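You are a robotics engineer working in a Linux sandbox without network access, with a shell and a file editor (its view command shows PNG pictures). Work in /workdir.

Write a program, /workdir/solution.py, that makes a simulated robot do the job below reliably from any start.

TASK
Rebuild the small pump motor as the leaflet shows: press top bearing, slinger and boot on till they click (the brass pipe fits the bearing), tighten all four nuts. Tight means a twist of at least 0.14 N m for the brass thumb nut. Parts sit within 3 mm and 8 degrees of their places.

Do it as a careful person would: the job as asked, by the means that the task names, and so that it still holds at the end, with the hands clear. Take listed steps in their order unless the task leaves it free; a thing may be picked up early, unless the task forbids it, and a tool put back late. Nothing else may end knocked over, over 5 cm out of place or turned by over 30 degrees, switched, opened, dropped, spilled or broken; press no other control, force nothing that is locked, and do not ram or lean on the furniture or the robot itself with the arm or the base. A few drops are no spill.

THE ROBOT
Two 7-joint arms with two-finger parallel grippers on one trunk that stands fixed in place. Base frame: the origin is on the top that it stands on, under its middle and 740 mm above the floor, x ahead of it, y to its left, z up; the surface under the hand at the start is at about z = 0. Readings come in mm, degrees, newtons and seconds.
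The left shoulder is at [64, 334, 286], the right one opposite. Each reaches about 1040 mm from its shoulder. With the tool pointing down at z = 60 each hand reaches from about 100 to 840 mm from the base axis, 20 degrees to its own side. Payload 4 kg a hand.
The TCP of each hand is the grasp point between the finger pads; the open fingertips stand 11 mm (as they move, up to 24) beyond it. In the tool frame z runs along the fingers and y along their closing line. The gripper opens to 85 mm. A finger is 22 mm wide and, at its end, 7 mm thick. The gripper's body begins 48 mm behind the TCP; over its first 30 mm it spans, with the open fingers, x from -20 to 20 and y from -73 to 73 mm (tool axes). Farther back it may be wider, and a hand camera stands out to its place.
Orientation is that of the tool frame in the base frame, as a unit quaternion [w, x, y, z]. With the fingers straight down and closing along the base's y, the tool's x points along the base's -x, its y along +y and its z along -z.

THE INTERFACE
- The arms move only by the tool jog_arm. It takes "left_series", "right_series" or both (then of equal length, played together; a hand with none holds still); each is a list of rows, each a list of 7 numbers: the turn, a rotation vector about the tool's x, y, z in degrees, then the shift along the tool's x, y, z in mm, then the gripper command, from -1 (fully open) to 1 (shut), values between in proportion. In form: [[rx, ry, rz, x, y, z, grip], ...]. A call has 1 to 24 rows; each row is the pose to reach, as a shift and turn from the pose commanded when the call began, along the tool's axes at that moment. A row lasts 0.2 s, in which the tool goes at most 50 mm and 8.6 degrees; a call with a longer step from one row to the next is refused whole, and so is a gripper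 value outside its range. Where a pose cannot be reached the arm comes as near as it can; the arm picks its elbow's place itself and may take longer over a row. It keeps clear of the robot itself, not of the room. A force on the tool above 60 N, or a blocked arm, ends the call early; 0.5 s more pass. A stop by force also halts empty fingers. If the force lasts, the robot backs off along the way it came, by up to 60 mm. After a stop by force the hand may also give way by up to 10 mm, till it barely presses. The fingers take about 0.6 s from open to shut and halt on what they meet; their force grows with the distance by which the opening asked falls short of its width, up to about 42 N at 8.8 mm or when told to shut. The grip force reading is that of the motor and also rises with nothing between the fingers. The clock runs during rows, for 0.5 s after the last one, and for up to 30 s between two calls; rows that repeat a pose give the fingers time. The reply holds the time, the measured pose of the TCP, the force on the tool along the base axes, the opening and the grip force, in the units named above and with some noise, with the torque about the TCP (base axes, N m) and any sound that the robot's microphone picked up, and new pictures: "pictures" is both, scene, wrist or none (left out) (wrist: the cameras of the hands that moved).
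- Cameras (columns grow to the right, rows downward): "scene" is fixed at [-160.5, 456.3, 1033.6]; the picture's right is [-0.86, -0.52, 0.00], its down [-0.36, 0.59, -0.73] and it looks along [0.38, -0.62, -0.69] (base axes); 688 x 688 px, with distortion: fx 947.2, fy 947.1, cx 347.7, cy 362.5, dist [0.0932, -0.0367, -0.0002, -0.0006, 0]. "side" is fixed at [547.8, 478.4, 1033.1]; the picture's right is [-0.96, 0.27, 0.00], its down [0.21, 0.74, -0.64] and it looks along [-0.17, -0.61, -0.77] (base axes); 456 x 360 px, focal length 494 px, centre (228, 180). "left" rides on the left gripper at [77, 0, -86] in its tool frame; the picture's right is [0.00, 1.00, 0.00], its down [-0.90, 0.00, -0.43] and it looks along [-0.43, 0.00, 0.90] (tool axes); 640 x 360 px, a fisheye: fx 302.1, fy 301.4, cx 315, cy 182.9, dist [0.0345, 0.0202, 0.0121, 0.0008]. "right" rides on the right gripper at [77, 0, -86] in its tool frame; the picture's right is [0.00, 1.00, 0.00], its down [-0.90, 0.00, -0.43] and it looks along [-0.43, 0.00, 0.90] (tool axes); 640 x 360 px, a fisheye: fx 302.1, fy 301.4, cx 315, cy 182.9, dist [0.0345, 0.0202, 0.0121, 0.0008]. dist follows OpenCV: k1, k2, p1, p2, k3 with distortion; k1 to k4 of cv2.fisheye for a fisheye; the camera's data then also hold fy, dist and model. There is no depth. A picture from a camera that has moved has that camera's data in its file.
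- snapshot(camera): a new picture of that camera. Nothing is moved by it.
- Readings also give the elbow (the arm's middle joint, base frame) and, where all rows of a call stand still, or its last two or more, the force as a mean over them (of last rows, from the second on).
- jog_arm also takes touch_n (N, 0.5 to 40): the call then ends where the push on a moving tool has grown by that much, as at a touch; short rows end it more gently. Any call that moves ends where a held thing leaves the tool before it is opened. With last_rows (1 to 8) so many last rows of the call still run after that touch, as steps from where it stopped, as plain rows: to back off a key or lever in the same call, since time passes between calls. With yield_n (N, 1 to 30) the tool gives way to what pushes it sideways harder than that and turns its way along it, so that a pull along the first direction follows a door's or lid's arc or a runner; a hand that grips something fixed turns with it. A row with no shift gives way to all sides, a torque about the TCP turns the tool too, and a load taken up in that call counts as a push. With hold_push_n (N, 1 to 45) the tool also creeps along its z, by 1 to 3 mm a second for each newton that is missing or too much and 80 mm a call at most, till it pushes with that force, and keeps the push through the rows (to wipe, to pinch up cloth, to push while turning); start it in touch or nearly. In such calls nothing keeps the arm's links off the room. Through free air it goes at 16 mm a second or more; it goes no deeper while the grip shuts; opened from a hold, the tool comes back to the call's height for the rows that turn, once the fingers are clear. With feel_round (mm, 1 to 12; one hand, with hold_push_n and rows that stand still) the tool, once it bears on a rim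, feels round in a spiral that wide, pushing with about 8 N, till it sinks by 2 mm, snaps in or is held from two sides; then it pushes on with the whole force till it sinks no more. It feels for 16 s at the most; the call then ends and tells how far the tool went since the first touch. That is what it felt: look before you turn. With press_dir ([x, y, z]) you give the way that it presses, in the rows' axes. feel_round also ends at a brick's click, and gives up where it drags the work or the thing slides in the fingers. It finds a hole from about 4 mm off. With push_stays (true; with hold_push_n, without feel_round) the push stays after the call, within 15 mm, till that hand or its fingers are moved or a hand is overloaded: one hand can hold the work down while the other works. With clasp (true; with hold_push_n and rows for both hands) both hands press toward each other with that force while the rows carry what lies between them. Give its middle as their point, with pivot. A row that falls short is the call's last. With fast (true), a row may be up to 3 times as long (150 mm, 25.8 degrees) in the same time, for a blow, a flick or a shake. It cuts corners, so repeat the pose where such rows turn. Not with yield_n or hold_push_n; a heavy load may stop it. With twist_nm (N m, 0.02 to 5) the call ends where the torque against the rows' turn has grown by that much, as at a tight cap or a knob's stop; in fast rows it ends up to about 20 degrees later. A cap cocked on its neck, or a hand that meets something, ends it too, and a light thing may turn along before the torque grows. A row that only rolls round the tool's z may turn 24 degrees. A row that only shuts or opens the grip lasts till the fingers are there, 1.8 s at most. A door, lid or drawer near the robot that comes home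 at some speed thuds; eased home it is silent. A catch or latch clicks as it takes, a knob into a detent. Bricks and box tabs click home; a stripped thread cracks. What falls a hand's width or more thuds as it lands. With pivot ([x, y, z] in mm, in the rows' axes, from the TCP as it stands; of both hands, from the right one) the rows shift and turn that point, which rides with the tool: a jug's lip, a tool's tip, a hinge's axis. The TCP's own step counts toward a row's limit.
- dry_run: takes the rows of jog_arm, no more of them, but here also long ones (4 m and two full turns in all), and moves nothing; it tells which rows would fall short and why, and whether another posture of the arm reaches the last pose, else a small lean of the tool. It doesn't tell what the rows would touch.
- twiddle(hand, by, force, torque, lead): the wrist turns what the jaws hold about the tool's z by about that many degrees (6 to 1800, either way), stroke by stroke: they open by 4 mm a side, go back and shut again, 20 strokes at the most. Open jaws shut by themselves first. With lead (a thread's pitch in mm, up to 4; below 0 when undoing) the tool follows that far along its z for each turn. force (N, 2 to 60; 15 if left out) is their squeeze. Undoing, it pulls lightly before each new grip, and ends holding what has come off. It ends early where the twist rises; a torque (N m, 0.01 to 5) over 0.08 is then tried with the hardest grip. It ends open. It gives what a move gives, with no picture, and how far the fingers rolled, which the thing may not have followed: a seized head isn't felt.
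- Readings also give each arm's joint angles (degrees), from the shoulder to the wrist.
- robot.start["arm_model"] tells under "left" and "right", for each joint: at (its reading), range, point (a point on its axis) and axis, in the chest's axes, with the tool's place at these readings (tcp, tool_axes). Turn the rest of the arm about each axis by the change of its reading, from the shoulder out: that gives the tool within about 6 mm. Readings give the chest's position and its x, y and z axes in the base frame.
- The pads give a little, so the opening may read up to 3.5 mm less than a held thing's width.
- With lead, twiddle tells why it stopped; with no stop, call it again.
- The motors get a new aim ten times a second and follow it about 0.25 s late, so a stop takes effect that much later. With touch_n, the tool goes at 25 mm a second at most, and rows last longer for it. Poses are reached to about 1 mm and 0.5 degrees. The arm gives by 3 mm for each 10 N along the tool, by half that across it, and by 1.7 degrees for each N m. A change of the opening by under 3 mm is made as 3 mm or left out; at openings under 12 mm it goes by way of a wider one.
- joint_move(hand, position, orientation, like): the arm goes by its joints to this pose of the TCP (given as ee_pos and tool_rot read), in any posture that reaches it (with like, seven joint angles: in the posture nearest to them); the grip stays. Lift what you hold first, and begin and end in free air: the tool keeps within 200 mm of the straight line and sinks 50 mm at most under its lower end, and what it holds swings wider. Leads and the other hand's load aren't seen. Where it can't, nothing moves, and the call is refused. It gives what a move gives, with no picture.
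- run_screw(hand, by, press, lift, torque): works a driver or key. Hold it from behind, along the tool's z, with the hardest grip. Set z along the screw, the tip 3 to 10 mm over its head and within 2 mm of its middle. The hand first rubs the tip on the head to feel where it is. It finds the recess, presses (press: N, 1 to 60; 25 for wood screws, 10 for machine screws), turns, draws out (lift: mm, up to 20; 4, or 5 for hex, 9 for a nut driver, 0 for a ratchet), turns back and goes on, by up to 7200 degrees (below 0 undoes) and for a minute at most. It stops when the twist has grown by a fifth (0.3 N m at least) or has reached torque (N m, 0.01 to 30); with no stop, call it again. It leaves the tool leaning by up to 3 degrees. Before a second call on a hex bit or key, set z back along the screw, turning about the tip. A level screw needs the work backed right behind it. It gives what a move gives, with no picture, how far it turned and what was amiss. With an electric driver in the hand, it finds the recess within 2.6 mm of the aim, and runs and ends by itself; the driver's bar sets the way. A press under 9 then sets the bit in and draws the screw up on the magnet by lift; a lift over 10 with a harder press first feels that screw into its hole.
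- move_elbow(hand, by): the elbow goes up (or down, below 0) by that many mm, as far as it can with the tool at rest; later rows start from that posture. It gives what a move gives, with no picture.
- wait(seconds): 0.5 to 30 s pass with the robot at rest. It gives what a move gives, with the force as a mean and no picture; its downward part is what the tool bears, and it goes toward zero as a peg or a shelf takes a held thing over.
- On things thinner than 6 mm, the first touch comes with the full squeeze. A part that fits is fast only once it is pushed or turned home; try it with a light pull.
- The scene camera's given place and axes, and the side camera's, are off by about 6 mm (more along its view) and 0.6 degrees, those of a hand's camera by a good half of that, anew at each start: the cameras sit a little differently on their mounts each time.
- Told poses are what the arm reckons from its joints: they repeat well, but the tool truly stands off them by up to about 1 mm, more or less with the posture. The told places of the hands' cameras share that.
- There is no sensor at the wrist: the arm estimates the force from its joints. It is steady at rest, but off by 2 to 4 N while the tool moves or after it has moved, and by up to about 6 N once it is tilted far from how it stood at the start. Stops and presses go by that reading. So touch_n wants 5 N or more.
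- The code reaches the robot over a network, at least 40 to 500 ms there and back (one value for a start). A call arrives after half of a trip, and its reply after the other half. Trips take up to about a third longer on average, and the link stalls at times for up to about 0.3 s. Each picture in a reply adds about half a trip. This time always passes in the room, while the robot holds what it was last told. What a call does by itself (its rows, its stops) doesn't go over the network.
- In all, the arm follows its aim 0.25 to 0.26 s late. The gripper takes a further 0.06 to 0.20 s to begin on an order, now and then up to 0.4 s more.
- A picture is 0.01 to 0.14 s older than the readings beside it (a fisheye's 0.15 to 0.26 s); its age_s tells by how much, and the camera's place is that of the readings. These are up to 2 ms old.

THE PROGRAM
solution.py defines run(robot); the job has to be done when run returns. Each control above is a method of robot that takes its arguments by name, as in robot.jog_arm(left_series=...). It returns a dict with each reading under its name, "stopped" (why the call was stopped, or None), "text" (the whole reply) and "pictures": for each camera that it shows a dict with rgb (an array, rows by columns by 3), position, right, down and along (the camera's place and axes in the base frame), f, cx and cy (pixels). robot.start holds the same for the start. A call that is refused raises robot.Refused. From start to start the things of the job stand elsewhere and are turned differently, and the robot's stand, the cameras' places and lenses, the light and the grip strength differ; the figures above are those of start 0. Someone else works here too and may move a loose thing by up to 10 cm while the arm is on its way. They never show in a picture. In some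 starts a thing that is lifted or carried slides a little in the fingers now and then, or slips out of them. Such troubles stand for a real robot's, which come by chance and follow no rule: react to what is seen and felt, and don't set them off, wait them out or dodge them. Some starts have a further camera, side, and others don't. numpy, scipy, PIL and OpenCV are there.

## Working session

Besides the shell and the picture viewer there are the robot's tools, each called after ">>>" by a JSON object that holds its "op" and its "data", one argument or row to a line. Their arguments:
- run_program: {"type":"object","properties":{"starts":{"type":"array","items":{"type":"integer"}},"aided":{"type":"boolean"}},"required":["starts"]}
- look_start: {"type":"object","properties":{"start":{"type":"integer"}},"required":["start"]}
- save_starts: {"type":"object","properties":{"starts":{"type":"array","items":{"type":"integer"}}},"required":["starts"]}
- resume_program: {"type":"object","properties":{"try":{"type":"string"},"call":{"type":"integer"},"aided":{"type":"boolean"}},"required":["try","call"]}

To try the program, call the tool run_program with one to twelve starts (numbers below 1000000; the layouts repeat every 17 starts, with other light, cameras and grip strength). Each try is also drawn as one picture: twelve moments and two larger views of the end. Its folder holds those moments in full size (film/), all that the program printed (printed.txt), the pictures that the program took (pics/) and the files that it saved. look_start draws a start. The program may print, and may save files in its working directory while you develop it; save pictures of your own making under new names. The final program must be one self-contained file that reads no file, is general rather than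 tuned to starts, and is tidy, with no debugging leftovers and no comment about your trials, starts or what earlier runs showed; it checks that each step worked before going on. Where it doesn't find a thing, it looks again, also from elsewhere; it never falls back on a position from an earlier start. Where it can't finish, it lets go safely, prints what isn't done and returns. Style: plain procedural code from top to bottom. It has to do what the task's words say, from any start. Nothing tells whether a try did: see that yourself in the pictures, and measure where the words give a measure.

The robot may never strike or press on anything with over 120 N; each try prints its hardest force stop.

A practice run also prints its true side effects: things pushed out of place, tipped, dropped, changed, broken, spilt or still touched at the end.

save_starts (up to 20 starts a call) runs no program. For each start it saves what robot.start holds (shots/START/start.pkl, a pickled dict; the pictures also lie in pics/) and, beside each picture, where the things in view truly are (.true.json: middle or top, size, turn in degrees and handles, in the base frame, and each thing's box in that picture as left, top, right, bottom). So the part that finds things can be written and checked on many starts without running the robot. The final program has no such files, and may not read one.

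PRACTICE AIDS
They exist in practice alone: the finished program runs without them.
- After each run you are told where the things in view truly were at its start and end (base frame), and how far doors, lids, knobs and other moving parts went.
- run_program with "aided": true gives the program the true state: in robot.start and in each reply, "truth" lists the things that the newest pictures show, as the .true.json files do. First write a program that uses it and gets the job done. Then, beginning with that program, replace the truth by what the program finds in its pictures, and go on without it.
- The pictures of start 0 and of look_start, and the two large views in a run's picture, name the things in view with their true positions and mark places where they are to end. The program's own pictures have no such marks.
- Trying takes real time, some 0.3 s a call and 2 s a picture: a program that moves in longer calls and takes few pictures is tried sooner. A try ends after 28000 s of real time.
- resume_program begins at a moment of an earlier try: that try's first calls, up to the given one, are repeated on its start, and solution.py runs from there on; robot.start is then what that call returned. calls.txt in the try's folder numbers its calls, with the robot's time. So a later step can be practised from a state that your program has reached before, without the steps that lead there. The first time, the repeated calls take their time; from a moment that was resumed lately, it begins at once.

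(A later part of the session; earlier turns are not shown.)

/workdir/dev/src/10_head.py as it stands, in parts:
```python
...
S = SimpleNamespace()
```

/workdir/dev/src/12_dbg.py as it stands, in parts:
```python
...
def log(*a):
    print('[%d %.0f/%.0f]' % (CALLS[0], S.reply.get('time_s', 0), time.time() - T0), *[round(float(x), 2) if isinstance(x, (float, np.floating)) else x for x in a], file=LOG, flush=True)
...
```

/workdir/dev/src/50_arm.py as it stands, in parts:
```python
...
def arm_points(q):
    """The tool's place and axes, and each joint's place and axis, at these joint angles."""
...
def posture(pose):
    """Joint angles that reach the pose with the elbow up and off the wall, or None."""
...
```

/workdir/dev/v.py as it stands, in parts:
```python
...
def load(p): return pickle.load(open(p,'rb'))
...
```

>>> {"op": "run_program", "data": {
  "starts": [6,7,8,9,10,11,12,13,14,15,16,17],
  "aided": true
}}

```text
start 6: the program ran to its end; ended at 763 s after 403 calls; force stops 0; side effects: none; picture: runs/025_start6/film.png
truly, at the start (base frame, mm): wave spring middle [118.0, -192.0, 4.0], turned -155.0 degrees; small ball bearing middle [269.0, -269.0, 5.0], turned -161.0 degrees; small stator middle [181.0, -560.0, 40.0], turned 96.0 degrees; small rotor middle [461.0, -619.0, 69.0], turned 7.0 degrees; cooling fan middle [247.0, -659.0, 14.0], turned 71.0 degrees; brass shaft sleeve middle [314.0, -446.0, 6.0], turned -125.0 degrees; small end bell middle [350.0, -637.0, 16.0], turned -90.0 degrees; stud spacer middle [145.0, -342.0, 5.0], turned 161.0 degrees; stud spacer middle [322.0, -140.0, 5.0], turned 82.0 degrees; stud spacer middle [290.0, -74.0, 5.0], turned -115.0 degrees; stud spacer middle [228.0, -330.0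, 5.0], turned -168.0 degrees; small capacitor middle [298.0, -218.0, 32.0], turned 78.0 degrees; small ball bearing middle [184.0, -219.0, 5.0], turned 46.0 degrees; brass thumb nut middle [536.0, -673.0, 7.0], turned 26.0 degrees; brass thumb nut middle [122.0, -447.0, 7.0], turned 15.0 degrees; brass thumb nut middle [480.0, -493.0, 7.0], turned 148.0 degrees
truly, at the end (base frame, mm): wave spring middle [380.0, -232.0, 18.0], turned -170.0 degrees; small ball bearing middle [380.0, -232.0, 26.0], turned 173.0 degrees; small stator middle [381.0, -232.0, 62.0], turned -92.0 degrees; small rotor middle [380.0, -232.0, 91.0], turned 7.0 degrees; cooling fan middle [380.0, -232.0, 90.0], turned 16.0 degrees; brass shaft sleeve middle [380.0, -232.0, 110.0], turned -45.0 degrees; small end bell middle [380.0, -232.0, 114.0], turned -179.0 degrees; stud spacer middle [345.0, -196.0, 115.0], turned -160.0 degrees; stud spacer middle [416.0, -196.0, 115.0], turned 9.0 degrees; stud spacer middle [415.0, -268.0, 115.0], turned -96.0 degrees; stud spacer middle [345.0, -267.0, 115.0], turned 166.0 degrees; small capacitor middle [298.0, -218.0, 32.0], turned 78.0 degrees; small ball bearing middle [380.0, -232.0, 120.0], turned 62.0 degrees; brass thumb nut middle [536.0, -673.0, 7.0], turned 26.0 degrees; brass thumb nut middle [122.0, -447.0, 7.0], turned 15.0 degrees; brass thumb nut middle [480.0, -493.0, 7.0], turned 148.0 degrees
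Trouble: the spacer slipped out of the fingers.

start 7: the program ran to its end; ended at 705 s after 351 calls; force stops 0; side effects: none; picture: runs/025_start7/film.png
truly, at the start (base frame, mm): wave spring middle [232.0, -145.0, 4.0], turned 143.0 degrees; small ball bearing middle [302.0, -504.0, 5.0], turned -165.0 degrees; small stator middle [51.0, -553.0, 40.0], turned -121.0 degrees; small rotor middle [483.0, -610.0, 69.0], turned -12.0 degrees; cooling fan middle [360.0, -363.0, 14.0], turned -32.0 degrees; brass shaft sleeve middle [508.0, -489.0, 6.0], turned 65.0 degrees; small end bell middle [332.0, -654.0, 16.0], turned 42.0 degrees; stud spacer middle [292.0, -155.0, 5.0], turned 178.0 degrees; stud spacer middle [266.0, -226.0, 5.0], turned -63.0 degrees; stud spacer middle [380.0, -113.0, 5.0], turned 135.0 degrees; stud spacer middle [185.0, -271.0, 5.0], turned -91.0 degrees; small capacitor middle [184.0, -216.0, 32.0], turned 157.0 degrees; small ball bearing middle [457.0, -305.0, 5.0], turned -87.0 degrees; brass thumb nut middle [463.0, -454.0, 7.0], turned 15.0 degrees; brass thumb nut middle [153.0, -596.0, 7.0], turned -137.0 degrees; brass thumb nut middle [172.0, -328.0, 7.0], turned -160.0 degrees
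truly, at the end (base frame, mm): wave spring middle [379.0, -232.0, 18.0], turned -141.0 degrees; small ball bearing middle [380.0, -232.0, 26.0], turned 174.0 degrees; small stator middle [380.0, -232.0, 62.0], turned -90.0 degrees; small rotor middle [380.0, -232.0, 91.0], turned -11.0 degrees; cooling fan middle [381.0, -232.0, 90.0], turned 23.0 degrees; brass shaft sleeve middle [381.0, -232.0, 110.0], turned -84.0 degrees; small end bell middle [380.0, -232.0, 114.0], turned 0.0 degrees; stud spacer middle [415.0, -267.0, 115.0], turned -137.0 degrees; stud spacer middle [415.0, -197.0, 115.0], turned -82.0 degrees; stud spacer middle [345.0, -268.0, 115.0], turned 6.0 degrees; stud spacer middle [345.0, -196.0, 115.0], turned -51.0 degrees; small capacitor middle [184.0, -216.0, 32.0], turned 157.0 degrees; small ball bearing middle [380.0, -232.0, 120.0], turned -123.0 degrees; brass thumb nut middle [463.0, -454.0, 7.0], turned 15.0 degrees; brass thumb nut middle [153.0, -596.0, 7.0], turned -137.0 degrees; brass thumb nut middle [172.0, -328.0, 7.0], turned -160.0 degrees

start 8: the program ran to its end; ended at 87 s after 34 calls; force stops 0; side effects: cm spring is still touched; picture: runs/025_start8/film.png
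truly, at the start (base frame, mm): wave spring middle [182.0, -315.0, 4.0], turned -2.0 degrees; small ball bearing middle [222.0, -265.0, 5.0], turned 118.0 degrees; small stator middle [-19.0, -471.0, 40.0], turned 72.0 degrees; small rotor middle [354.0, -158.0, 69.0], turned -114.0 degrees; cooling fan middle [228.0, -419.0, 14.0], turned -174.0 degrees; brass shaft sleeve middle [416.0, -525.0, 6.0], turned 168.0 degrees; small end bell middle [219.0, -617.0, 16.0], turned -114.0 degrees; stud spacer middle [256.0, -496.0, 5.0], turned -108.0 degrees; stud spacer middle [434.0, -469.0, 5.0], turned 28.0 degrees; stud spacer middle [170.0, -478.0, 5.0], turned 34.0 degrees; stud spacer middle [425.0, -418.0, 5.0], turned -117.0 degrees; small capacitor middle [308.0, -435.0, 32.0], turned 130.0 degrees; small ball bearing middle [99.0, -597.0, 5.0], turned -138.0 degrees; brass thumb nut middle [375.0, -512.0, 7.0], turned 101.0 degrees; brass thumb nut middle [124.0, -152.0, 7.0], turned -98.0 degrees; brass thumb nut middle [138.0, -382.0, 7.0], turned 61.0 degrees
truly, at the end (base frame, mm): wave spring middle [182.0, -315.0, 145.0], turned -2.0 degrees; small ball bearing middle [222.0, -265.0, 5.0], turned 118.0 degrees; small stator middle [-19.0, -471.0, 40.0], turned 72.0 degrees; small rotor middle [354.0, -158.0, 69.0], turned -114.0 degrees; cooling fan middle [228.0, -419.0, 14.0], turned -174.0 degrees; brass shaft sleeve middle [416.0, -525.0, 6.0], turned 168.0 degrees; small end bell middle [219.0, -617.0, 16.0], turned -114.0 degrees; stud spacer middle [256.0, -496.0, 5.0], turned -108.0 degrees; stud spacer middle [434.0, -469.0, 5.0], turned 28.0 degrees; stud spacer middle [170.0, -478.0, 5.0], turned 34.0 degrees; stud spacer middle [425.0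, -418.0, 5.0], turned -117.0 degrees; small capacitor middle [308.0, -435.0, 32.0], turned 130.0 degrees; small ball bearing middle [99.0, -597.0, 5.0], turned -138.0 degrees; brass thumb nut middle [375.0, -512.0, 7.0], turned 101.0 degrees; brass thumb nut middle [124.0, -152.0, 7.0], turned -98.0 degrees; brass thumb nut middle [138.0, -382.0, 7.0], turned 61.0 degrees
Trouble: the robot refused a move (it found no way there; nothing moved).
Trouble: the robot refused a move (it found no way there; nothing moved).
Trouble: the robot refused a move (it found no way there; nothing moved).
Trouble: the robot refused a move (it found no way there; nothing moved).
Trouble: the robot refused a move (it found no way there; nothing moved).
Stopped: five tries failed. Not done: fit the wave spring; fit the bottom bearing; fit the stator; fit the rotor; fit the fan; fit the sleeve; fit the top bearing; set the pipe on the top bearing; press the top bearing on; put the pipe back; fit the end bell; fit spacer 1; fit spacer 2; fit spacer 3; fit spacer 4; run on nut 1; run on nut 2; run on nut 3; run on nut 4; tighten the nuts; fit the slinger; press the slinger on; fit the capacitor; fit the boot; press the boot on.
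The hand could not be drawn clear: the robot refused a move (it found no way there; nothing moved).

start 9: the program ran to its end; ended at 735 s after 385 calls; force stops 0; side effects: none; picture: runs/025_start9/film.png
truly, at the start (base frame, mm): wave spring middle [329.0, 178.0, 4.0], turned -3.0 degrees; small ball bearing middle [463.0, -384.0, 5.0], turned -80.0 degrees; small stator middle [252.0, -181.0, 40.0], turned -92.0 degrees; small rotor middle [170.0, -175.0, 69.0], turned -71.0 degrees; cooling fan middle [490.0, -266.0, 14.0], turned 2.0 degrees; brass shaft sleeve middle [283.0, 197.0, 6.0], turned 160.0 degrees; small end bell middle [212.0, -327.0, 16.0], turned 139.0 degrees; stud spacer middle [327.0, -115.0, 5.0], turned 111.0 degrees; stud spacer middle [478.0, 90.0, 5.0], turned -12.0 degrees; stud spacer middle [155.0, 165.0, 5.0], turned 87.0 degrees; stud spacer middle [395.0, 173.0, 5.0], turned -177.0 degrees; small capacitor middle [288.0, 14.0, 32.0], turned 172.0 degrees; small ball bearing middle [109.0, -110.0, 5.0], turned 170.0 degrees; brass thumb nut middle [231.0, -82.0, 7.0], turned 46.0 degrees; brass thumb nut middle [334.0, -238.0, 7.0], turned 8.0 degrees; brass thumb nut middle [273.0, -83.0, 7.0], turned -3.0 degrees
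truly, at the end (base frame, mm): wave spring middle [379.0, 68.0, 18.0], turned 14.0 degrees; small ball bearing middle [380.0, 68.0, 26.0], turned -59.0 degrees; small stator middle [379.0, 68.0, 62.0], turned -91.0 degrees; small rotor middle [380.0, 68.0, 91.0], turned -91.0 degrees; cooling fan middle [379.0, 68.0, 90.0], turned 37.0 degrees; brass shaft sleeve middle [380.0, 68.0, 110.0], turned 159.0 degrees; small end bell middle [380.0, 68.0, 114.0], turned -180.0 degrees; stud spacer middle [345.0, 33.0, 115.0], turned 71.0 degrees; stud spacer middle [416.0, 104.0, 115.0], turned -45.0 degrees; stud spacer middle [345.0, 104.0, 115.0], turned 87.0 degrees; stud spacer middle [416.0, 33.0, 115.0], turned -112.0 degrees; small capacitor middle [288.0, 14.0, 32.0], turned 172.0 degrees; small ball bearing middle [380.0, 68.0, 120.0], turned 129.0 degrees; brass thumb nut middle [231.0, -82.0, 7.0], turned 46.0 degrees; brass thumb nut middle [334.0, -238.0, 7.0], turned 8.0 degrees; brass thumb nut middle [273.0, -83.0, 7.0], turned -3.0 degrees

start 10: the program ran to its end; ended at 674 s after 360 calls; force stops 0; side effects: none; picture: runs/025_start10/film.png
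truly, at the start (base frame, mm): wave spring middle [426.0, -385.0, 4.0], turned -93.0 degrees; small ball bearing middle [483.0, -302.0, 5.0], turned 173.0 degrees; small stator middle [133.0, -527.0, 40.0], turned -57.0 degrees; small rotor middle [484.0, -560.0, 69.0], turned -20.0 degrees; cooling fan middle [148.0, -654.0, 14.0], turned -158.0 degrees; brass shaft sleeve middle [149.0, -266.0, 6.0], turned 155.0 degrees; small end bell middle [385.0, -647.0, 16.0], turned 54.0 degrees; stud spacer middle [381.0, -350.0, 5.0], turned 145.0 degrees; stud spacer middle [228.0, -46.0, 5.0], turned -67.0 degrees; stud spacer middle [302.0, -446.0, 5.0], turned -57.0 degrees; stud spacer middle [136.0, -315.0, 5.0], turned -165.0 degrees; small capacitor middle [166.0, -396.0, 32.0], turned -78.0 degrees; small ball bearing middle [480.0, -225.0, 5.0], turned -11.0 degrees; brass thumb nut middle [262.0, -241.0, 7.0], turned -97.0 degrees; brass thumb nut middle [284.0, -298.0, 7.0], turned 41.0 degrees; brass thumb nut middle [291.0, -525.0, 7.0], turned 68.0 degrees
truly, at the end (base frame, mm): wave spring middle [380.0, -232.0, 18.0], turned -100.0 degrees; small ball bearing middle [380.0, -232.0, 26.0], turned -127.0 degrees; small stator middle [380.0, -231.0, 62.0], turned -89.0 degrees; small rotor middle [380.0, -232.0, 91.0], turned -20.0 degrees; cooling fan middle [380.0, -232.0, 90.0], turned 147.0 degrees; brass shaft sleeve middle [380.0, -232.0, 110.0], turned -135.0 degrees; small end bell middle [380.0, -232.0, 114.0], turned 0.0 degrees; stud spacer middle [416.0, -197.0, 115.0], turned 154.0 degrees; stud spacer middle [344.0, -196.0, 115.0], turned -67.0 degrees; stud spacer middle [345.0, -268.0, 115.0], turned -102.0 degrees; stud spacer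 middle [136.0, -315.0, 5.0], turned -165.0 degrees; small capacitor middle [166.0, -396.0, 32.0], turned -78.0 degrees; small ball bearing middle [380.0, -232.0, 120.0], turned -12.0 degrees; brass thumb nut middle [262.0, -241.0, 7.0], turned -97.0 degrees; brass thumb nut middle [284.0, -298.0, 7.0], turned 41.0 degrees; brass thumb nut middle [291.0, -525.0, 7.0], turned 68.0 degrees
Trouble: the sleeve is no longer where it was.

start 11: the program ran to its end; ended at 305 s after 124 calls; force stops 0; side effects: none; picture: runs/025_start11/film.png
truly, at the start (base frame, mm): wave spring middle [499.0, -468.0, 4.0], turned -168.0 degrees; small ball bearing middle [154.0, -207.0, 5.0], turned 93.0 degrees; small stator middle [275.0, -502.0, 40.0], turned -90.0 degrees; small rotor middle [90.0, -562.0, 69.0], turned -27.0 degrees; cooling fan middle [192.0, -702.0, 14.0], turned -82.0 degrees; brass shaft sleeve middle [236.0, -308.0, 6.0], turned 75.0 degrees; small end bell middle [397.0, -659.0, 16.0], turned -27.0 degrees; stud spacer middle [281.0, -199.0, 5.0], turned -98.0 degrees; stud spacer middle [336.0, -435.0, 5.0], turned -64.0 degrees; stud spacer middle [190.0, -466.0, 5.0], turned 34.0 degrees; stud spacer middle [490.0, -560.0, 5.0], turned 122.0 degrees; small capacitor middle [253.0, -372.0, 32.0], turned -162.0 degrees; small ball bearing middle [221.0, -180.0, 5.0], turned 117.0 degrees; brass thumb nut middle [405.0, -428.0, 7.0], turned -156.0 degrees; brass thumb nut middle [153.0, -589.0, 7.0], turned -68.0 degrees; brass thumb nut middle [481.0, -286.0, 7.0], turned -32.0 degrees
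truly, at the end (base frame, mm): wave spring middle [379.0, -232.0, 18.0], turned 148.0 degrees; small ball bearing middle [154.0, -207.0, 5.0], turned 93.0 degrees; small stator middle [275.0, -502.0, 40.0], turned -90.0 degrees; small rotor middle [90.0, -562.0, 69.0], turned -27.0 degrees; cooling fan middle [192.0, -702.0, 14.0], turned -82.0 degrees; brass shaft sleeve middle [236.0, -308.0, 6.0], turned 75.0 degrees; small end bell middle [397.0, -659.0, 16.0], turned -27.0 degrees; stud spacer middle [281.0, -199.0, 5.0], turned -98.0 degrees; stud spacer middle [336.0, -435.0, 5.0], turned -64.0 degrees; stud spacer middle [190.0, -466.0, 5.0], turned 34.0 degrees; stud spacer middle [490.0, -560.0, 5.0], turned 122.0 degrees; small capacitor middle [253.0, -372.0, 32.0], turned -162.0 degrees; small ball bearing middle [221.0, -180.0, 5.0], turned 117.0 degrees; brass thumb nut middle [405.0, -428.0, 7.0], turned -156.0 degrees; brass thumb nut middle [153.0, -589.0, 7.0], turned -68.0 degrees; brass thumb nut middle [481.0, -286.0, 7.0], turned -32.0 degrees
Trouble: the bearing is no longer where it was.
Trouble: the bearing is no longer where it was.
Trouble: the bearing is no longer where it was.
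Trouble: the bearing is no longer where it was.
Trouble: the bearing is no longer where it was.
Stopped: five tries failed. Not done: fit the bottom bearing; fit the stator; fit the rotor; fit the fan; fit the sleeve; fit the top bearing; set the pipe on the top bearing; press the top bearing on; put the pipe back; fit the end bell; fit spacer 1; fit spacer 2; fit spacer 3; fit spacer 4; run on nut 1; run on nut 2; run on nut 3; run on nut 4; tighten the nuts; fit the slinger; press the slinger on; fit the capacitor; fit the boot; press the boot on.

start 12: the program ran to its end; ended at 735 s after 383 calls; force stops 0; side effects: none; picture: runs/025_start12/film.png
truly, at the start (base frame, mm): wave spring middle [180.0, -467.0, 4.0], turned -93.0 degrees; small ball bearing middle [344.0, -449.0, 5.0], turned 8.0 degrees; small stator middle [348.0, -350.0, 40.0], turned -32.0 degrees; small rotor middle [203.0, -241.0, 69.0], turned -60.0 degrees; cooling fan middle [166.0, -608.0, 14.0], turned 128.0 degrees; brass shaft sleeve middle [148.0, -534.0, 6.0], turned -40.0 degrees; small end bell middle [398.0, -655.0, 16.0], turned -74.0 degrees; stud spacer middle [197.0, -133.0, 5.0], turned 22.0 degrees; stud spacer middle [100.0, -172.0, 5.0], turned -111.0 degrees; stud spacer middle [169.0, -297.0, 5.0], turned -57.0 degrees; stud spacer middle [494.0, -640.0, 5.0], turned 98.0 degrees; small capacitor middle [267.0, -174.0, 32.0], turned -97.0 degrees; small ball bearing middle [117.0, -99.0, 5.0], turned 5.0 degrees; brass thumb nut middle [403.0, -105.0, 7.0], turned 88.0 degrees; brass thumb nut middle [432.0, -404.0, 7.0], turned 88.0 degrees; brass thumb nut middle [475.0, -416.0, 7.0], turned -124.0 degrees
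truly, at the end (base frame, mm): wave spring middle [380.0, -232.0, 18.0], turned -20.0 degrees; small ball bearing middle [380.0, -232.0, 26.0], turned -124.0 degrees; small stator middle [380.0, -232.0, 62.0], turned -88.0 degrees; small rotor middle [380.0, -232.0, 91.0], turned -20.0 degrees; cooling fan middle [380.0, -232.0, 90.0], turned 128.0 degrees; brass shaft sleeve middle [380.0, -232.0, 110.0], turned -40.0 degrees; small end bell middle [381.0, -232.0, 114.0], turned 180.0 degrees; stud spacer middle [416.0, -197.0, 115.0], turned -18.0 degrees; stud spacer middle [345.0, -267.0, 115.0], turned -171.0 degrees; stud spacer middle [416.0, -267.0, 115.0], turned 49.0 degrees; stud spacer middle [345.0, -196.0, 115.0], turned 93.0 degrees; small capacitor middle [267.0, -174.0, 32.0], turned -97.0 degrees; small ball bearing middle [380.0, -232.0, 120.0], turned 0.0 degrees; brass thumb nut middle [403.0, -105.0, 7.0], turned 88.0 degrees; brass thumb nut middle [432.0, -404.0, 7.0], turned 88.0 degrees; brass thumb nut middle [475.0, -416.0, 7.0], turned -124.0 degrees

start 13: the program ran to its end; ended at 245 s after 122 calls; force stops 0; side effects: none; picture: runs/025_start13/film.png
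truly, at the start (base frame, mm): wave spring middle [157.0, 271.0, 4.0], turned -55.0 degrees; small ball bearing middle [109.0, 104.0, 5.0], turned 134.0 degrees; small stator middle [-2.0, -183.0, 40.0], turned 28.0 degrees; small rotor middle [277.0, -164.0, 69.0], turned -125.0 degrees; cooling fan middle [232.0, -243.0, 14.0], turned -86.0 degrees; brass shaft sleeve middle [88.0, 37.0, 6.0], turned 37.0 degrees; small end bell middle [304.0, -353.0, 16.0], turned -133.0 degrees; stud spacer middle [28.0, 88.0, 5.0], turned -81.0 degrees; stud spacer middle [188.0, -152.0, 5.0], turned 32.0 degrees; stud spacer middle [356.0, -56.0, 5.0], turned 175.0 degrees; stud spacer middle [462.0, -190.0, 5.0], turned 173.0 degrees; small capacitor middle [237.0, -18.0, 32.0], turned -154.0 degrees; small ball bearing middle [170.0, 116.0, 5.0], turned -108.0 degrees; brass thumb nut middle [407.0, -13.0, 7.0], turned 16.0 degrees; brass thumb nut middle [304.0, 205.0, 7.0], turned -160.0 degrees; brass thumb nut middle [90.0, -66.0, 7.0], turned -8.0 degrees
truly, at the end (base frame, mm): wave spring middle [330.0, 69.0, 18.0], turned -61.0 degrees; small ball bearing middle [109.0, 104.0, 5.0], turned 134.0 degrees; small stator middle [-2.0, -183.0, 40.0], turned 28.0 degrees; small rotor middle [277.0, -164.0, 69.0], turned -125.0 degrees; cooling fan middle [232.0, -243.0, 14.0], turned -86.0 degrees; brass shaft sleeve middle [88.0, 37.0, 6.0], turned 37.0 degrees; small end bell middle [304.0, -353.0, 16.0], turned -133.0 degrees; stud spacer middle [28.0, 88.0, 5.0], turned -81.0 degrees; stud spacer middle [188.0, -152.0, 5.0], turned 32.0 degrees; stud spacer middle [356.0, -56.0, 5.0], turned 175.0 degrees; stud spacer middle [462.0, -190.0, 5.0], turned 173.0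 degrees; small capacitor middle [237.0, -18.0, 32.0], turned -154.0 degrees; small ball bearing middle [246.0, 29.0, 5.0], turned -115.0 degrees; brass thumb nut middle [407.0, -13.0, 7.0], turned 16.0 degrees; brass thumb nut middle [304.0, 205.0, 7.0], turned -160.0 degrees; brass thumb nut middle [90.0, -66.0, 7.0], turned -8.0 degrees
Trouble: the spring is no longer where it was.
Trouble: the bearing slipped out of the fingers.
Trouble: the robot refused a move (it found no way there; nothing moved).
Trouble: the robot refused a move (it found no way there; nothing moved).
Trouble: the robot refused a move (it found no way there; nothing moved).
Trouble: the robot refused a move (it found no way there; nothing moved).
Stopped: five tries failed. Not done: fit the bottom bearing; fit the stator; fit the rotor; fit the fan; fit the sleeve; fit the top bearing; set the pipe on the top bearing; press the top bearing on; put the pipe back; fit the end bell; fit spacer 1; fit spacer 2; fit spacer 3; fit spacer 4; run on nut 1; run on nut 2; run on nut 3; run on nut 4; tighten the nuts; fit the slinger; press the slinger on; fit the capacitor; fit the boot; press the boot on.

start 14: the program ran to its end; ended at 873 s after 406 calls; force stops 0; side effects: none; picture: runs/025_start14/film.png
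truly, at the start (base frame, mm): wave spring middle [118.0, -645.0, 4.0], turned 24.0 degrees; small ball bearing middle [103.0, -724.0, 5.0], turned 18.0 degrees; small stator middle [420.0, -448.0, 40.0], turned -101.0 degrees; small rotor middle [27.0, -479.0, 69.0], turned -17.0 degrees; cooling fan middle [195.0, -561.0, 14.0], turned 64.0 degrees; brass shaft sleeve middle [193.0, -389.0, 6.0], turned 149.0 degrees; small end bell middle [307.0, -702.0, 16.0], turned -84.0 degrees; stud spacer middle [449.0, -626.0, 5.0], turned 174.0 degrees; stud spacer middle [439.0, -570.0, 5.0], turned -70.0 degrees; stud spacer middle [322.0, -137.0, 5.0], turned 52.0 degrees; stud spacer middle [202.0, -214.0, 5.0], turned 143.0 degrees; small capacitor middle [181.0, -303.0, 32.0], turned -168.0 degrees; small ball bearing middle [27.0, -565.0, 5.0], turned 61.0 degrees; brass thumb nut middle [263.0, -390.0, 7.0], turned 162.0 degrees; brass thumb nut middle [152.0, -394.0, 7.0], turned 119.0 degrees; brass thumb nut middle [25.0, -416.0, 7.0], turned 100.0 degrees
truly, at the end (base frame, mm): small ball bearing middle [330.0, -282.0, 26.0], turned -43.0 degrees; small stator middle [330.0, -282.0, 62.0], turned -90.0 degrees; small rotor middle [330.0, -282.0, 91.0], turned 104.0 degrees; cooling fan middle [330.0, -282.0, 90.0], turned 64.0 degrees; brass shaft sleeve middle [330.0, -282.0, 110.0], turned 150.0 degrees; small end bell middle [330.0, -282.0, 114.0], turned 180.0 degrees; stud spacer middle [295.0, -247.0, 115.0], turned 34.0 degrees; stud spacer middle [295.0, -318.0, 115.0], turned -150.0 degrees; stud spacer middle [365.0, -317.0, 115.0], turned -3.0 degrees; stud spacer middle [366.0, -247.0, 115.0], turned 63.0 degrees; small capacitor middle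 [181.0, -303.0, 32.0], turned -168.0 degrees; small ball bearing middle [330.0, -282.0, 120.0], turned 121.0 degrees; brass thumb nut middle [263.0, -390.0, 7.0], turned 162.0 degrees; brass thumb nut middle [152.0, -394.0, 7.0], turned 119.0 degrees; brass thumb nut middle [25.0, -416.0, 7.0], turned 100.0 degrees; brass thumb nut middle [423.0, -273.0, 7.0], turned 142.0 degrees
Trouble: the rotor slipped out of the fingers.
Trouble: the fingers missed the stator.
Trouble: the pipe slipped out of the fingers.

start 15: the program ran to its end; ended at 731 s after 383 calls; force stops 0; side effects: none; picture: runs/025_start15/film.png
truly, at the start (base frame, mm): wave spring middle [0.0, -476.0, 4.0], turned -125.0 degrees; small ball bearing middle [174.0, -397.0, 5.0], turned -22.0 degrees; small stator middle [171.0, -509.0, 40.0], turned -15.0 degrees; small rotor middle [440.0, -660.0, 69.0], turned 94.0 degrees; cooling fan middle [85.0, -695.0, 14.0], turned 25.0 degrees; brass shaft sleeve middle [363.0, -521.0, 6.0], turned 10.0 degrees; small end bell middle [244.0, -631.0, 16.0], turned 70.0 degrees; stud spacer middle [348.0, -398.0, 5.0], turned -167.0 degrees; stud spacer middle [178.0, -222.0, 5.0], turned 130.0 degrees; stud spacer middle [411.0, -366.0, 5.0], turned -27.0 degrees; stud spacer middle [436.0, -327.0, 5.0], turned 164.0 degrees; small capacitor middle [149.0, -155.0, 32.0], turned -127.0 degrees; small ball bearing middle [233.0, -279.0, 5.0], turned -105.0 degrees; brass thumb nut middle [92.0, -611.0, 7.0], turned 140.0 degrees; brass thumb nut middle [456.0, -542.0, 7.0], turned 50.0 degrees; brass thumb nut middle [417.0, -234.0, 7.0], turned 29.0 degrees
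truly, at the end (base frame, mm): small ball bearing middle [330.0, -282.0, 26.0], turned 37.0 degrees; small stator middle [330.0, -282.0, 62.0], turned -92.0 degrees; small rotor middle [330.0, -282.0, 91.0], turned 97.0 degrees; cooling fan middle [330.0, -282.0, 90.0], turned -25.0 degrees; brass shaft sleeve middle [330.0, -282.0, 110.0], turned -10.0 degrees; small end bell middle [330.0, -282.0, 114.0], turned 90.0 degrees; stud spacer middle [295.0, -318.0, 115.0], turned -163.0 degrees; stud spacer middle [295.0, -246.0, 115.0], turned 164.0 degrees; stud spacer middle [365.0, -317.0, 115.0], turned -67.0 degrees; stud spacer middle [365.0, -247.0, 115.0], turned 173.0 degrees; small capacitor middle [149.0, -155.0, 32.0], turned -127.0 degrees; small ball bearing middle [330.0, -282.0, 120.0], turned -98.0 degrees; brass thumb nut middle [92.0, -611.0, 7.0], turned 140.0 degrees; brass thumb nut middle [456.0, -542.0, 7.0], turned 50.0 degrees; brass thumb nut middle [417.0, -234.0, 7.0], turned 29.0 degrees; brass thumb nut middle [436.0, -466.0, 7.0], turned 128.0 degrees

start 16: the program ran to its end; ended at 787 s after 385 calls; force stops 0; side effects: none; picture: runs/025_start16/film.png
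truly, at the start (base frame, mm): wave spring middle [488.0, -399.0, 4.0], turned -136.0 degrees; small ball bearing middle [377.0, -407.0, 5.0], turned -149.0 degrees; small stator middle [56.0, -560.0, 40.0], turned -120.0 degrees; small rotor middle [154.0, -414.0, 69.0], turned -20.0 degrees; cooling fan middle [170.0, -616.0, 14.0], turned -61.0 degrees; brass shaft sleeve middle [276.0, -288.0, 6.0], turned 48.0 degrees; small end bell middle [366.0, -646.0, 16.0], turned -23.0 degrees; stud spacer middle [258.0, -384.0, 5.0], turned 48.0 degrees; stud spacer middle [238.0, -488.0, 5.0], turned 111.0 degrees; stud spacer middle [145.0, -286.0, 5.0], turned 145.0 degrees; stud spacer middle [332.0, -394.0, 5.0], turned -68.0 degrees; small capacitor middle [189.0, -231.0, 32.0], turned -55.0 degrees; small ball bearing middle [505.0, -256.0, 5.0], turned -103.0 degrees; brass thumb nut middle [221.0, -110.0, 7.0], turned 1.0 degrees; brass thumb nut middle [478.0, -311.0, 7.0], turned 21.0 degrees; brass thumb nut middle [266.0, -551.0, 7.0], turned -167.0 degrees
truly, at the end (base frame, mm): wave spring middle [380.0, -232.0, 18.0], turned 178.0 degrees; small ball bearing middle [380.0, -232.0, 26.0], turned -180.0 degrees; small stator middle [379.0, -232.0, 62.0], turned -89.0 degrees; small rotor middle [380.0, -232.0, 91.0], turned 10.0 degrees; cooling fan middle [380.0, -232.0, 90.0], turned -61.0 degrees; brass shaft sleeve middle [380.0, -232.0, 110.0], turned 74.0 degrees; small end bell middle [380.0, -232.0, 114.0], turned -90.0 degrees; stud spacer middle [415.0, -267.0, 115.0], turned 87.0 degrees; stud spacer middle [345.0, -196.0, 115.0], turned 176.0 degrees; stud spacer middle [345.0, -268.0, 115.0], turned 0.0 degrees; stud spacer middle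 [415.0, -197.0, 115.0], turned -23.0 degrees; small capacitor middle [189.0, -231.0, 32.0], turned -55.0 degrees; small ball bearing middle [380.0, -232.0, 120.0], turned 92.0 degrees; brass thumb nut middle [221.0, -110.0, 7.0], turned 1.0 degrees; brass thumb nut middle [478.0, -311.0, 7.0], turned 21.0 degrees; brass thumb nut middle [266.0, -551.0, 7.0], turned -167.0 degrees

start 17: the program ran to its end; ended at 707 s after 366 calls; force stops 0; side effects: none; picture: runs/025_start17/film.png
truly, at the start (base frame, mm): wave spring middle [403.0, -115.0, 4.0], turned -149.0 degrees; small ball bearing middle [255.0, -700.0, 5.0], turned 163.0 degrees; small stator middle [204.0, -450.0, 40.0], turned 1.0 degrees; small rotor middle [332.0, -627.0, 69.0], turned -118.0 degrees; cooling fan middle [149.0, -568.0, 14.0], turned 35.0 degrees; brass shaft sleeve middle [184.0, -279.0, 6.0], turned -134.0 degrees; small end bell middle [454.0, -638.0, 16.0], turned 59.0 degrees; stud spacer middle [364.0, -384.0, 5.0], turned -83.0 degrees; stud spacer middle [474.0, -338.0, 5.0], turned -144.0 degrees; stud spacer middle [465.0, -253.0, 5.0], turned -115.0 degrees; stud spacer middle [310.0, -334.0, 5.0], turned 170.0 degrees; small capacitor middle [415.0, -311.0, 32.0], turned -160.0 degrees; small ball bearing middle [248.0, -156.0, 5.0], turned 79.0 degrees; brass thumb nut middle [478.0, -481.0, 7.0], turned 112.0 degrees; brass thumb nut middle [319.0, -537.0, 7.0], turned 94.0 degrees; brass thumb nut middle [304.0, -468.0, 7.0], turned 31.0 degrees
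truly, at the end (base frame, mm): wave spring middle [380.0, -233.0, 18.0], turned 154.0 degrees; small stator middle [380.0, -233.0, 62.0], turned -90.0 degrees; small rotor middle [380.0, -233.0, 91.0], turned -118.0 degrees; cooling fan middle [380.0, -232.0, 90.0], turned 35.0 degrees; brass shaft sleeve middle [380.0, -233.0, 110.0], turned -114.0 degrees; small end bell middle [380.0, -233.0, 114.0], turned 0.0 degrees; stud spacer middle [345.0, -197.0, 115.0], turned -48.0 degrees; stud spacer middle [345.0, -268.0, 115.0], turned -144.0 degrees; stud spacer middle [416.0, -197.0, 115.0], turned -170.0 degrees; stud spacer middle [416.0, -267.0, 115.0], turned -80.0 degrees; small capacitor middle [415.0, -311.0, 32.0], turned -160.0 degrees; small ball bearing middle [380.0, -233.0, 120.0], turned 94.0 degrees; brass thumb nut middle [478.0, -481.0, 7.0], turned 112.0 degrees; brass thumb nut middle [319.0, -537.0, 7.0], turned 94.0 degrees; brass thumb nut middle [304.0, -468.0, 7.0], turned 31.0 degrees; brass thumb nut middle [480.0, -191.0, 7.0], turned 73.0 degrees
```

```bash
cd /workdir; cat > dev/tr.sh <<'E'
#!/bin/bash
# tr.sh RUN [before] [after] [max]: log round troubles
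f=$(ls -d /workdir/runs/$1|head -1)/log.txt
echo "--- $1"; grep -v -E "   fit |picture" $f | grep -m${4:-9} -B${2:-6} -A${3:-0} TROUBLE | sed -E 's/^\[([0-9]+) [0-9/]+\] +/\1 /; s/ +/ /g' | cut -c1-200
E
chmod +x dev/tr.sh; dev/tr.sh 025_start6 8; dev/tr.sh 025_start8 6 0 2; dev/tr.sh 025_start10 6; dev/tr.sh 025_start11 6 0 1; dev/tr.sh 025_start13 8 0 3; dev/tr.sh 025_start14 9
```

```text
--- 025_start6
263 jog_a [ 322.5 -139.6 26.8 155. -0. ] w 14.0 g30 F [ 0.3 -0.1 1.5] 
263 gauge spacer 0.46 [-0.17, 0.19, -0.0, 0.0] 0.61
263 held truly off by [-0.4 -0.3 0. ] tilt 0 told tilt 0.1
264 jog_a [ 322.7 -139.5 56.6 155. -0. ] w 14.0 g30 F [ 0.2 0.3 -1.4] 
264 travel [ 416.7 -196.7 175.6 -45. 0. ] [[323.0, -139.0, 207.0], [417.0, -197.0, 176.0]]
265 jog_a [ 322.5 -139.3 207.3 155. -0. ] w 14.0 g30 F [-0.7 0.2 -0.6] 
266 joint [ 342. -147. 202.4 115.8 -0.1] w 0.0 g23 F [-0.9 1.1 -0.4] stopped : the held thing left the tool heard: thud
266 TRUTH stud spacer [336.0, -140.0, 5.0] yaw 26.0 tilt 180 [0.0, 10.0]
266 TROUBLE the spacer slipped out of the fingers
--- 025_start8
26 gauge spring 0.62 [-0.36, 0.62, -0.02, -0.0] 0.77
26 held truly off by [-1.2 -1. -0.9] tilt 0 told tilt 0.2
27 jog_a [ 183.2 -311.7 57.5 -125. -30. ] w 28.8 g29 F [-0.7 0.6 -0.4] 
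27 set aside spring [ 120.6 -47.9 28.1 -115.2 -30. ]
27 travel [ 120.6 -47.9 58.1 -115.2 -30. ] [[183.0, -312.0, 168.0], [121.0, -48.0, 168.0]]
28 jog_a [ 182.9 -312.6 168.1 -125. -30. ] w 28.8 g29 F [-0.7 1.4 -0.7] 
28 TROUBLE the robot refused a move (it found no way there; nothing moved)
28 set aside spring [ 120.6 -47.8 28.1 -115. -30. ]
28 travel [ 120.6 -47.8 58.1 -115. -30. ] [[183.0, -313.0, 168.0], [121.0, -48.0, 208.0]]
28 TROUBLE the robot refused a move (it found no way there; nothing moved)
--- 025_start10
166 jog_a [ 157.7 -242.7 85.1 70. 30. ] w 27.5 g0 F [-0.6 1.2 1.5] 
167 jog_a [ 157.7 -243. 63.9 70. 30. ] w 27.5 g0 F [-0.1 -0.3 2.1] 
167 TRUTH brass shaft sleeve [153.0, -229.0, 6.0] yaw 172.0 tilt 0 [0.0, 12.0]
168 jog_a [ 157.4 -242.7 63.7 70. 30. ] w 27.5 g0 F [0.7 0.1 1.8] 
168 TRUTH brass shaft sleeve [157.0, -194.0, 6.0] yaw -150.0 tilt 0 [0.0, 12.0]
168 pinpoint sleeve [-1.4 4.9] 0.01 (0.06, 0.11, 1)
168 TROUBLE the sleeve is no longer where it was
--- 025_start11
40 travel [ 229.3 -177.4 64.1 20. 10. ] [[380.0, -233.0, 205.0], [229.0, -177.0, 125.0]]
41 jog_a [ 380.5 -232.7 204.9 0. 0. ] w 45.6 g0 F [-0.6 -0.4 -0.4] 
42 joint [ 228.5 -177.7 124.3 20. 10. ] w 45.6 g0 F [ 1.6 -0.1 0.4] 
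43 jog_a [ 229.2 -177.6 64.4 20. 10. ] w 42.5 g0 F [-0.1 -0.5 1.2] 
44 jog_a [ 229.2 -177.6 64.1 20. 10. ] w 42.5 g0 F [-0.1 -0.6 0.9] 
44 pinpoint bearing [-0.7 -0.7] 0.14 (0.56, 0.26, 1)
44 TROUBLE the bearing is no longer where it was
--- 025_start13
21 === step 1 after call 21 fit the wave spring
21 take spring [156.4 271.8 26.7 10. 0. ] 41.0
21 travel [156.4 271.8 61.2 10. 0. ] [[110.0, 158.0, 300.0], [156.0, 272.0, 61.0]]
22 joint [156.1 272. 61.1 10. -0. ] w 85.2 g0 F [ 1.8 -3.3 2.2] 
22 TRUTH wave spring [161.0, 215.0, 4.0] yaw -58.0 tilt 0 [0.0, 8.0]
23 jog_a [156. 271.9 61.2 10. -0. ] w 41.6 g0 F [ 1.9 -3.3 2.1] 
23 TRUTH wave spring [163.0, 188.0, 4.0] yaw -58.0 tilt 0 [0.0, 8.0]
23 pinpoint spring [-3.5 -4.9] 0.04 (0.02, 0.18, 1)
23 TROUBLE the spring is no longer where it was
--
59 jog_a [169. 116. 27.6 20. -0. ] w 29.6 g41 F [ 0.8 -2.6 2.3] 
59 gauge bearing 0.74 [0.28, 0.04, 0.04, 0.0] 0.88
59 held truly off by [ 0.4 0.3 -0.5] tilt 0 told tilt 0.1
60 jog_a [169.3 116.3 58. 20. -0. ] w 29.6 g41 F [-0.1 -1. -1.2] 
60 travel [ 277.8 -163. 212.6 0. 0. ] [[169.0, 116.0, 127.0], [278.0, -163.0, 213.0]]
61 jog_a [169.1 116.1 127.3 20. -0. ] w 29.6 g40 F [ 1.9 -2.8 1. ] 
62 joint [248.4 14.1 172.7 12. 0.1] w 0.0 g33 F [ 1.1 -3.4 1.9] stopped : the held thing left the tool heard: thud
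62 TRUTH small ball bearing [246.0, 29.0, 5.0] yaw -115.0 tilt 0 [0.0, 9.0]
62 TROUBLE the bearing slipped out of the fingers
--
73 joint [200.3 98.8 299.7 0. -0. ] w 85.2 g0 F [ 0.4 -4. 1.1] 
74 jog_a [200.4 98.4 300.2 0. -0. ] w 85.2 g0 F [ 0.9 -3.7 1. ] 
74 travel [110.4 158.4 300. 0. 0. ] [[200.0, 98.0, 300.0], [110.0, 158.0, 300.0]]
75 joint [110.2 158.2 299.6 0. -0. ] w 85.2 g0 F [ 3.4 -2.7 1. ] 
76 jog_a [110.6 158.1 299.8 0. -0. ] w 85.2 g0 F [ 3.5 -2.7 1. ] 
76 found 19 of 19 [('stator', [1.0, -184.0], 0.43), ('fan', [234.0, -243.0], 0.37), ('bell', [306.0, -353.0], 0.34), ('nut', [360.0, 180.0], 0.59), ('pipe', [444.0, -89.0], 0.59), ('nut', [408.0, -12.
76 take bearing [233. 33.9 24.9 340. -55. ] 36
76 travel [204.5 44.3 46.1 340. -55. ] [[110.0, 158.0, 300.0], [205.0, 44.0, 85.0]]
76 TROUBLE the robot refused a move (it found no way there; nothing moved)
--- 025_start14
42 jog_a [ 27.6 -481. 127. -60. 15. ] w 9.6 g32 F [0. 0.5 1. ] 
42 gauge rotor 0.51 [0.01, 0.13, -0.01, -0.06] 0.78
42 held truly off by [ 0.5 0.1 -0.2] tilt 0 told tilt 0.1
43 jog_a [ 27.3 -480.8 156.8 -60. 15. ] w 9.6 g31 F [-0.6 0.2 -2.6] 
43 set aside rotor [ 419.9 -139.6 127. 69.7 14.9]
43 travel [ 419.9 -139.6 157. 69.7 14.9] [[28.0, -481.0, 187.0], [378.0, -262.0, 300.0], [420.0, -140.0, 157.0]]
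44 jog_a [ 27.1 -480.6 187.3 -60. 15. ] w 9.6 g31 F [-0.2 1.1 -3.2] 
45 joint [ 377.7 -261.6 300.1 54.1 -0. ] w 9.6 g31 F [-1.4 -0.8 -0.9] 
46 joint [ 419.8 -165.8 190.9 65.9 12.5] w 0.0 g25 F [ 1. -0.7 2.4] stopped : the held thing left the tool heard: thud
46 TROUBLE the rotor slipped out of the fingers
--
134 travel [ 419.7 -447.8 158.9 364. 0. ] [[360.0, -448.0, 150.0], [420.0, -448.0, 159.0]]
135 joint [ 419.7 -447.7 159. 4. -0. ] w 85.2 g0 F [-1.1 -0.8 1.3] 
136 jog_a [ 419.7 -447.7 159. 4. -0. ] w 85.2 g0 F [-1.2 -0.9 1. ] 
136 pinpoint stator [ 0.7 -0.7] 0.32 (0.64, 0.5, 1)
137 jog_a [ 419.8 -448.1 96.4 4. -0. ] w 85.2 g0 F [-0.7 0.2 1.7] 
137 TRUTH small stator [372.0, -432.0, 40.0] yaw -101.0 tilt 0 [0.0, 80.0]
138 jog_a {'touch_n': 9} [ 419.7 -448.6 67.8 4. -0. ] w 85.2 g0 F [ 0.3 -0.4 2.5] 
138 TRUTH small stator [350.0, -425.0, 40.0] yaw -100.0 tilt 0 [0.0, 80.0]
139 jog_a [ 419.7 -448.6 67.7 4. -0. ] w 0.0 g22 F [ 0.4 -0.4 2.6] 
139 TROUBLE the fingers missed the stator
--
251 jog_a [ 329.7 -282.4 244.7 0. -0. ] w 44.9 g0 F [ 0.1 -0.1 0.3] 
252 joint [ 260.3 -480.2 120.2 0. -0. ] w 44.9 g0 F [-1.1 1.4 1.9] 
253 jog_a [ 260.2 -480.2 120.1 0. -0. ] w 32.9 g0 F [-1.2 1.3 2. ] 
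253 pinpoint pipe [0. 0.] 0.35 (0.7, 0.5, 1)
254 jog_a [ 259.9 -479. 92.5 0. -0. ] w 32.9 g0 F [-0.5 -0.1 1.9] 
255 jog_a {'touch_n': 9} [ 260.5 -479.7 72.7 0. -0. ] w 32.9 g0 F [-0.9 0.3 1.7] 
256 jog_a [ 260.5 -479.7 72.8 0. -0. ] w 21.6 g31 F [-1. 0.3 1.9] 
256 gauge pipe 0.65 [-0.15, 0.38, -0.02, -0.02] 0.62
257 jog_a [ 260.6 -479.4 101.9 0. -0. ] w 0.0 g25 F [-0.5 1. 0.4] stopped in row 2 : the held thing left the tool
257 TROUBLE the pipe slipped out of the fingers
```

```bash
cd /workdir; cat > /tmp/t.py <<'E'
exec(open('dev/v.py').read())
vars(S).update(load('runs/025_start8/state_0.pkl'))
print(S.arm.range.T)
for p in ([183.2,-311.7,27,-125,-30],[182.9,-312.6,168.1,-125,-30],[121,-48,168,-115.2,-30],[121,-48,208,-115.2,-30]):
    q=posture(np.array(p)); print(q, arm_points(q)[2][[3,5]].round())
vars(S).update(load('runs/025_start13/state_0.pkl'))
for p in ([110,158,300,0,0],[205,44,85,340,-55]):
    q=posture(np.array(p)); print(q, arm_points(q)[2][[3,5]].round())
E
python3 /tmp/t.py; grep -A12 "TROUBLE the rotor slipped" runs/025_start14/log.txt | cut -c1-150 | head -4;  grep -E "found|rotor" runs/025_start14/log.txt | cut -c1-400 | head -12; tail -5 runs/025_start8/calls.txt
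```

```text
[[-175. -126. -175.    2. -175. -117. -175.]
 [ 175.  126.  175.  145.  175.  117.  175.]]
[46 121/228] TROUBLE the rotor slipped out of the fingers
[47 123/229]     jog_a  [ 420.3 -166.   192.2   65.9   12.5] w 7.9 g0 F [-0.6  0.   1.6] 
[47 123/229]     TRUTH small rotor [421.0, -177.0, 69.0] yaw 104.0 tilt 0 [0.0, 138.0]
[47 123/229] travel [ 389.  -252.5  300.     0.     0. ] [[420.0, -166.0, 191.0], [389.0, -252.0, 300.0]]
[19 54/104] found 20 of 20 [('fan', [195.0, -560.0], 0.4), ('bell', [307.0, -702.0], 0.37), ('stator', [419.0, -448.0], 0.34), ('bearing', [102.0, -724.0], 0.66), ('spacer', [322.0, -137.0], 0.61), ('nut', [422.0, -274.0], 0.59), ('pipe', [260.0, -480.0], 0.57), ('nut', [152.0, -394.0], 0.54), ('boot', [230.0, -316.0], 0.51), ('spacer', [448.0, -626.0], 0.5), ('slinger', [138.0, -167.0], 0.46), ('
[36 97/185] take rotor [  28.3 -480.8  126.5  300.    15. ] 22
[39 106/199] pinpoint rotor [-0.7  0. ] 0.44 (0.52, 0.85, 1)
[42 112/210] gauge rotor 0.51 [0.01, 0.13, -0.01, -0.06] 0.78
[43 114/213] set aside rotor [ 419.9 -139.6  127.    69.7   14.9]
[46 121/228] TROUBLE the rotor slipped out of the fingers
[47 123/229]     TRUTH small rotor [421.0, -177.0, 69.0] yaw 104.0 tilt 0 [0.0, 138.0]
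[57 145/273] found 19 of 19 [('fan', [194.0, -560.0], 0.39), ('stator', [420.0, -448.0], 0.38), ('bell', [308.0, -701.0], 0.37), ('bearing', [102.0, -724.0], 0.67), ('pipe', [260.0, -480.0], 0.56), ('spacer', [438.0, -570.0], 0.55), ('nut', [422.0, -274.0], 0.54), ('spacer', [322.0, -137.0], 0.54), ('nut', [152.0, -394.0], 0.53), ('nut', [263.0, -390.0], 0.51), ('spacer', [448.0, -626.0], 0.51), (
[83 200/377] pinpoint rotor [0. 0.] 0.29 (0.38, 0.76, 1)
[152 348/625] found 18 of 18 [('stator', [351.0, -424.0], 0.38), ('fan', [194.0, -560.0], 0.38), ('bell', [307.0, -702.0], 0.38), ('bearing', [376.0, -82.0], 0.65), ('nut', [422.0, -274.0], 0.55), ('spacer', [438.0, -570.0], 0.55), ('spacer', [322.0, -138.0], 0.55), ('nut', [152.0, -394.0], 0.54), ('pipe', [260.0, -480.0], 0.52), ('spacer', [448.0, -627.0], 0.49), ('spacer', [202.0, -215.0], 0.49)
[169 406/712] === step 4 after call 169 fit the rotor
[169 406/712] take rotor [ 420.3 -177.7  126.4    0.     0. ] 22
24 78.7 s jog_arm
25 79.8 s jog_arm
26 81.3 s jog_arm
27 82.5 s jog_arm
28 84.0 s jog_armTraceback (most recent call last):
  File "/tmp/t.py", line 5, in <module>
    q=posture(np.array(p)); print(q, arm_points(q)[2][[3,5]].round())
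                                     ~~~~~~~~~~^^^
  File "/workdir/dev/src/50_arm.py", line 48, in arm_points
    for angle, rest, point, axis in zip(q, S.arm.at, S.arm.points, S.arm.axes):
                                    ~~~^^^^^^^^^^^^^^^^^^^^^^^^^^^^^^^^^^^^^^^
TypeError: 'NoneType' object is not iterable
```

```bash
cd /workdir; cat > /tmp/t.py <<'E'
exec(open('dev/v.py').read())
def sh(p):
    q=posture(np.array(p)); print(p,q, None if q is None else arm_points(q)[2][[3,5]].round().tolist())
vars(S).update(load('runs/025_start8/state_0.pkl'))
for p in ([183.2,-311.7,27,-125,-30],[182.9,-312.6,168.1,-125,-30],[121,-48,168,-115.2,-30],[121,-48,208,-115.2,-30],[120.6,-47.9,58,-115.2,-30]): sh(p)
vars(S).update(load('runs/025_start13/state_0.pkl'))
for p in ([110,158,300,0,0],[205,44,85,340,-55],[204.5,44.3,46,340,-55]): sh(p)
E
python3 /tmp/t.py; grep -E "take|travel" runs/025_start8/log.txt | cut -c1-150 | head -5; grep -B2 "refused" runs/025_start13/log.txt | cut -c1-150
```

```text
[183.2, -311.7, 27, -125, -30] None None
[182.9, -312.6, 168.1, -125, -30] [  34.32   11.33    0.4   135.18   11.63   62.3  -166.98] [[131.0, -288.0, 698.0], [272.0, -186.0, 436.0]]
[121, -48, 168, -115.2, -30] [ 71.35  30.11  -2.52 102.84  -3.35  76.77 172.5 ] [[133.0, -132.0, 650.0], [187.0, 92.0, 436.0]]
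[121, -48, 208, -115.2, -30] [ 71.91  26.53  -1.7   99.86  -3.67  83.34 172.5 ] [[123.0, -153.0, 662.0], [187.0, 92.0, 476.0]]
[120.6, -47.9, 58, -115.2, -30] [ 70.65  42.33  -3.69 107.52  -2.46  59.89 172.5 ] [[159.0, -65.0, 597.0], [187.0, 92.0, 326.0]]
[110, 158, 300, 0, 0] [ 84.04  25.52   0.1   74.73  -0.05  79.75 -83.95] [[84.0, -150.0, 665.0], [110.0, 158.0, 610.0]]
[205, 44, 85, 340, -55] [ 104.17   51.96    4.42  101.93   45.34   68.7  -154.24] [[-16.0, -7.0, 545.0], [-33.0, 131.0, 263.0]]
[204.5, 44.3, 46, 340, -55] [ 104.78   56.95    5.26  101.14   45.6    65.33 -156.95] [[-25.0, 13.0, 515.0], [-34.0, 131.0, 224.0]]
[19 48/109] take spring [ 182.9 -310.    27.5  235.   -30. ] 41.0
[19 48/109] travel [ 192.8 -295.8   57.4  235.   -30. ] [[78.0, -632.0, 300.0], [193.0, -296.0, 165.0]]
[27 82/158] travel [ 120.6  -47.9   58.1 -115.2  -30. ] [[183.0, -312.0, 168.0], [121.0, -48.0, 168.0]]
[28 84/164] travel [ 120.6  -47.8   58.1 -115.   -30. ] [[183.0, -313.0, 168.0], [121.0, -48.0, 208.0]]
[28 84/167] travel [ 120.6  -47.8   58.1 -115.   -30. ] [[183.0, -313.0, 168.0], [121.0, -48.0, 208.0]]
[76 151/305] take bearing [233.   33.9  24.9 340.  -55. ] 36
[76 151/305] travel [204.5  44.3  46.1 340.  -55. ] [[110.0, 158.0, 300.0], [205.0, 44.0, 85.0]]
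[76 151/311] TROUBLE the robot refused a move (it found no way there; nothing moved)
--
[89 179/360] take bearing [233.   33.9  24.9 340.  -55. ] 36
[89 179/360] travel [204.5  44.3  46.1 340.  -55. ] [[110.0, 158.0, 300.0], [205.0, 44.0, 85.0]]
[89 179/366] TROUBLE the robot refused a move (it found no way there; nothing moved)
--
[102 207/415] take bearing [233.   33.9  24.9 340.  -55. ] 36
[102 207/415] travel [204.5  44.3  46.1 340.  -55. ] [[110.0, 158.0, 300.0], [205.0, 44.0, 85.0]]
[102 207/420] TROUBLE the robot refused a move (it found no way there; nothing moved)
--
[115 235/470] take bearing [233.   33.9  24.9 340.  -55. ] 36
[115 235/470] travel [204.5  44.3  46.1 340.  -55. ] [[110.0, 158.0, 300.0], [205.0, 44.0, 85.0]]
[115 235/475] TROUBLE the robot refused a move (it found no way there; nothing moved)
```

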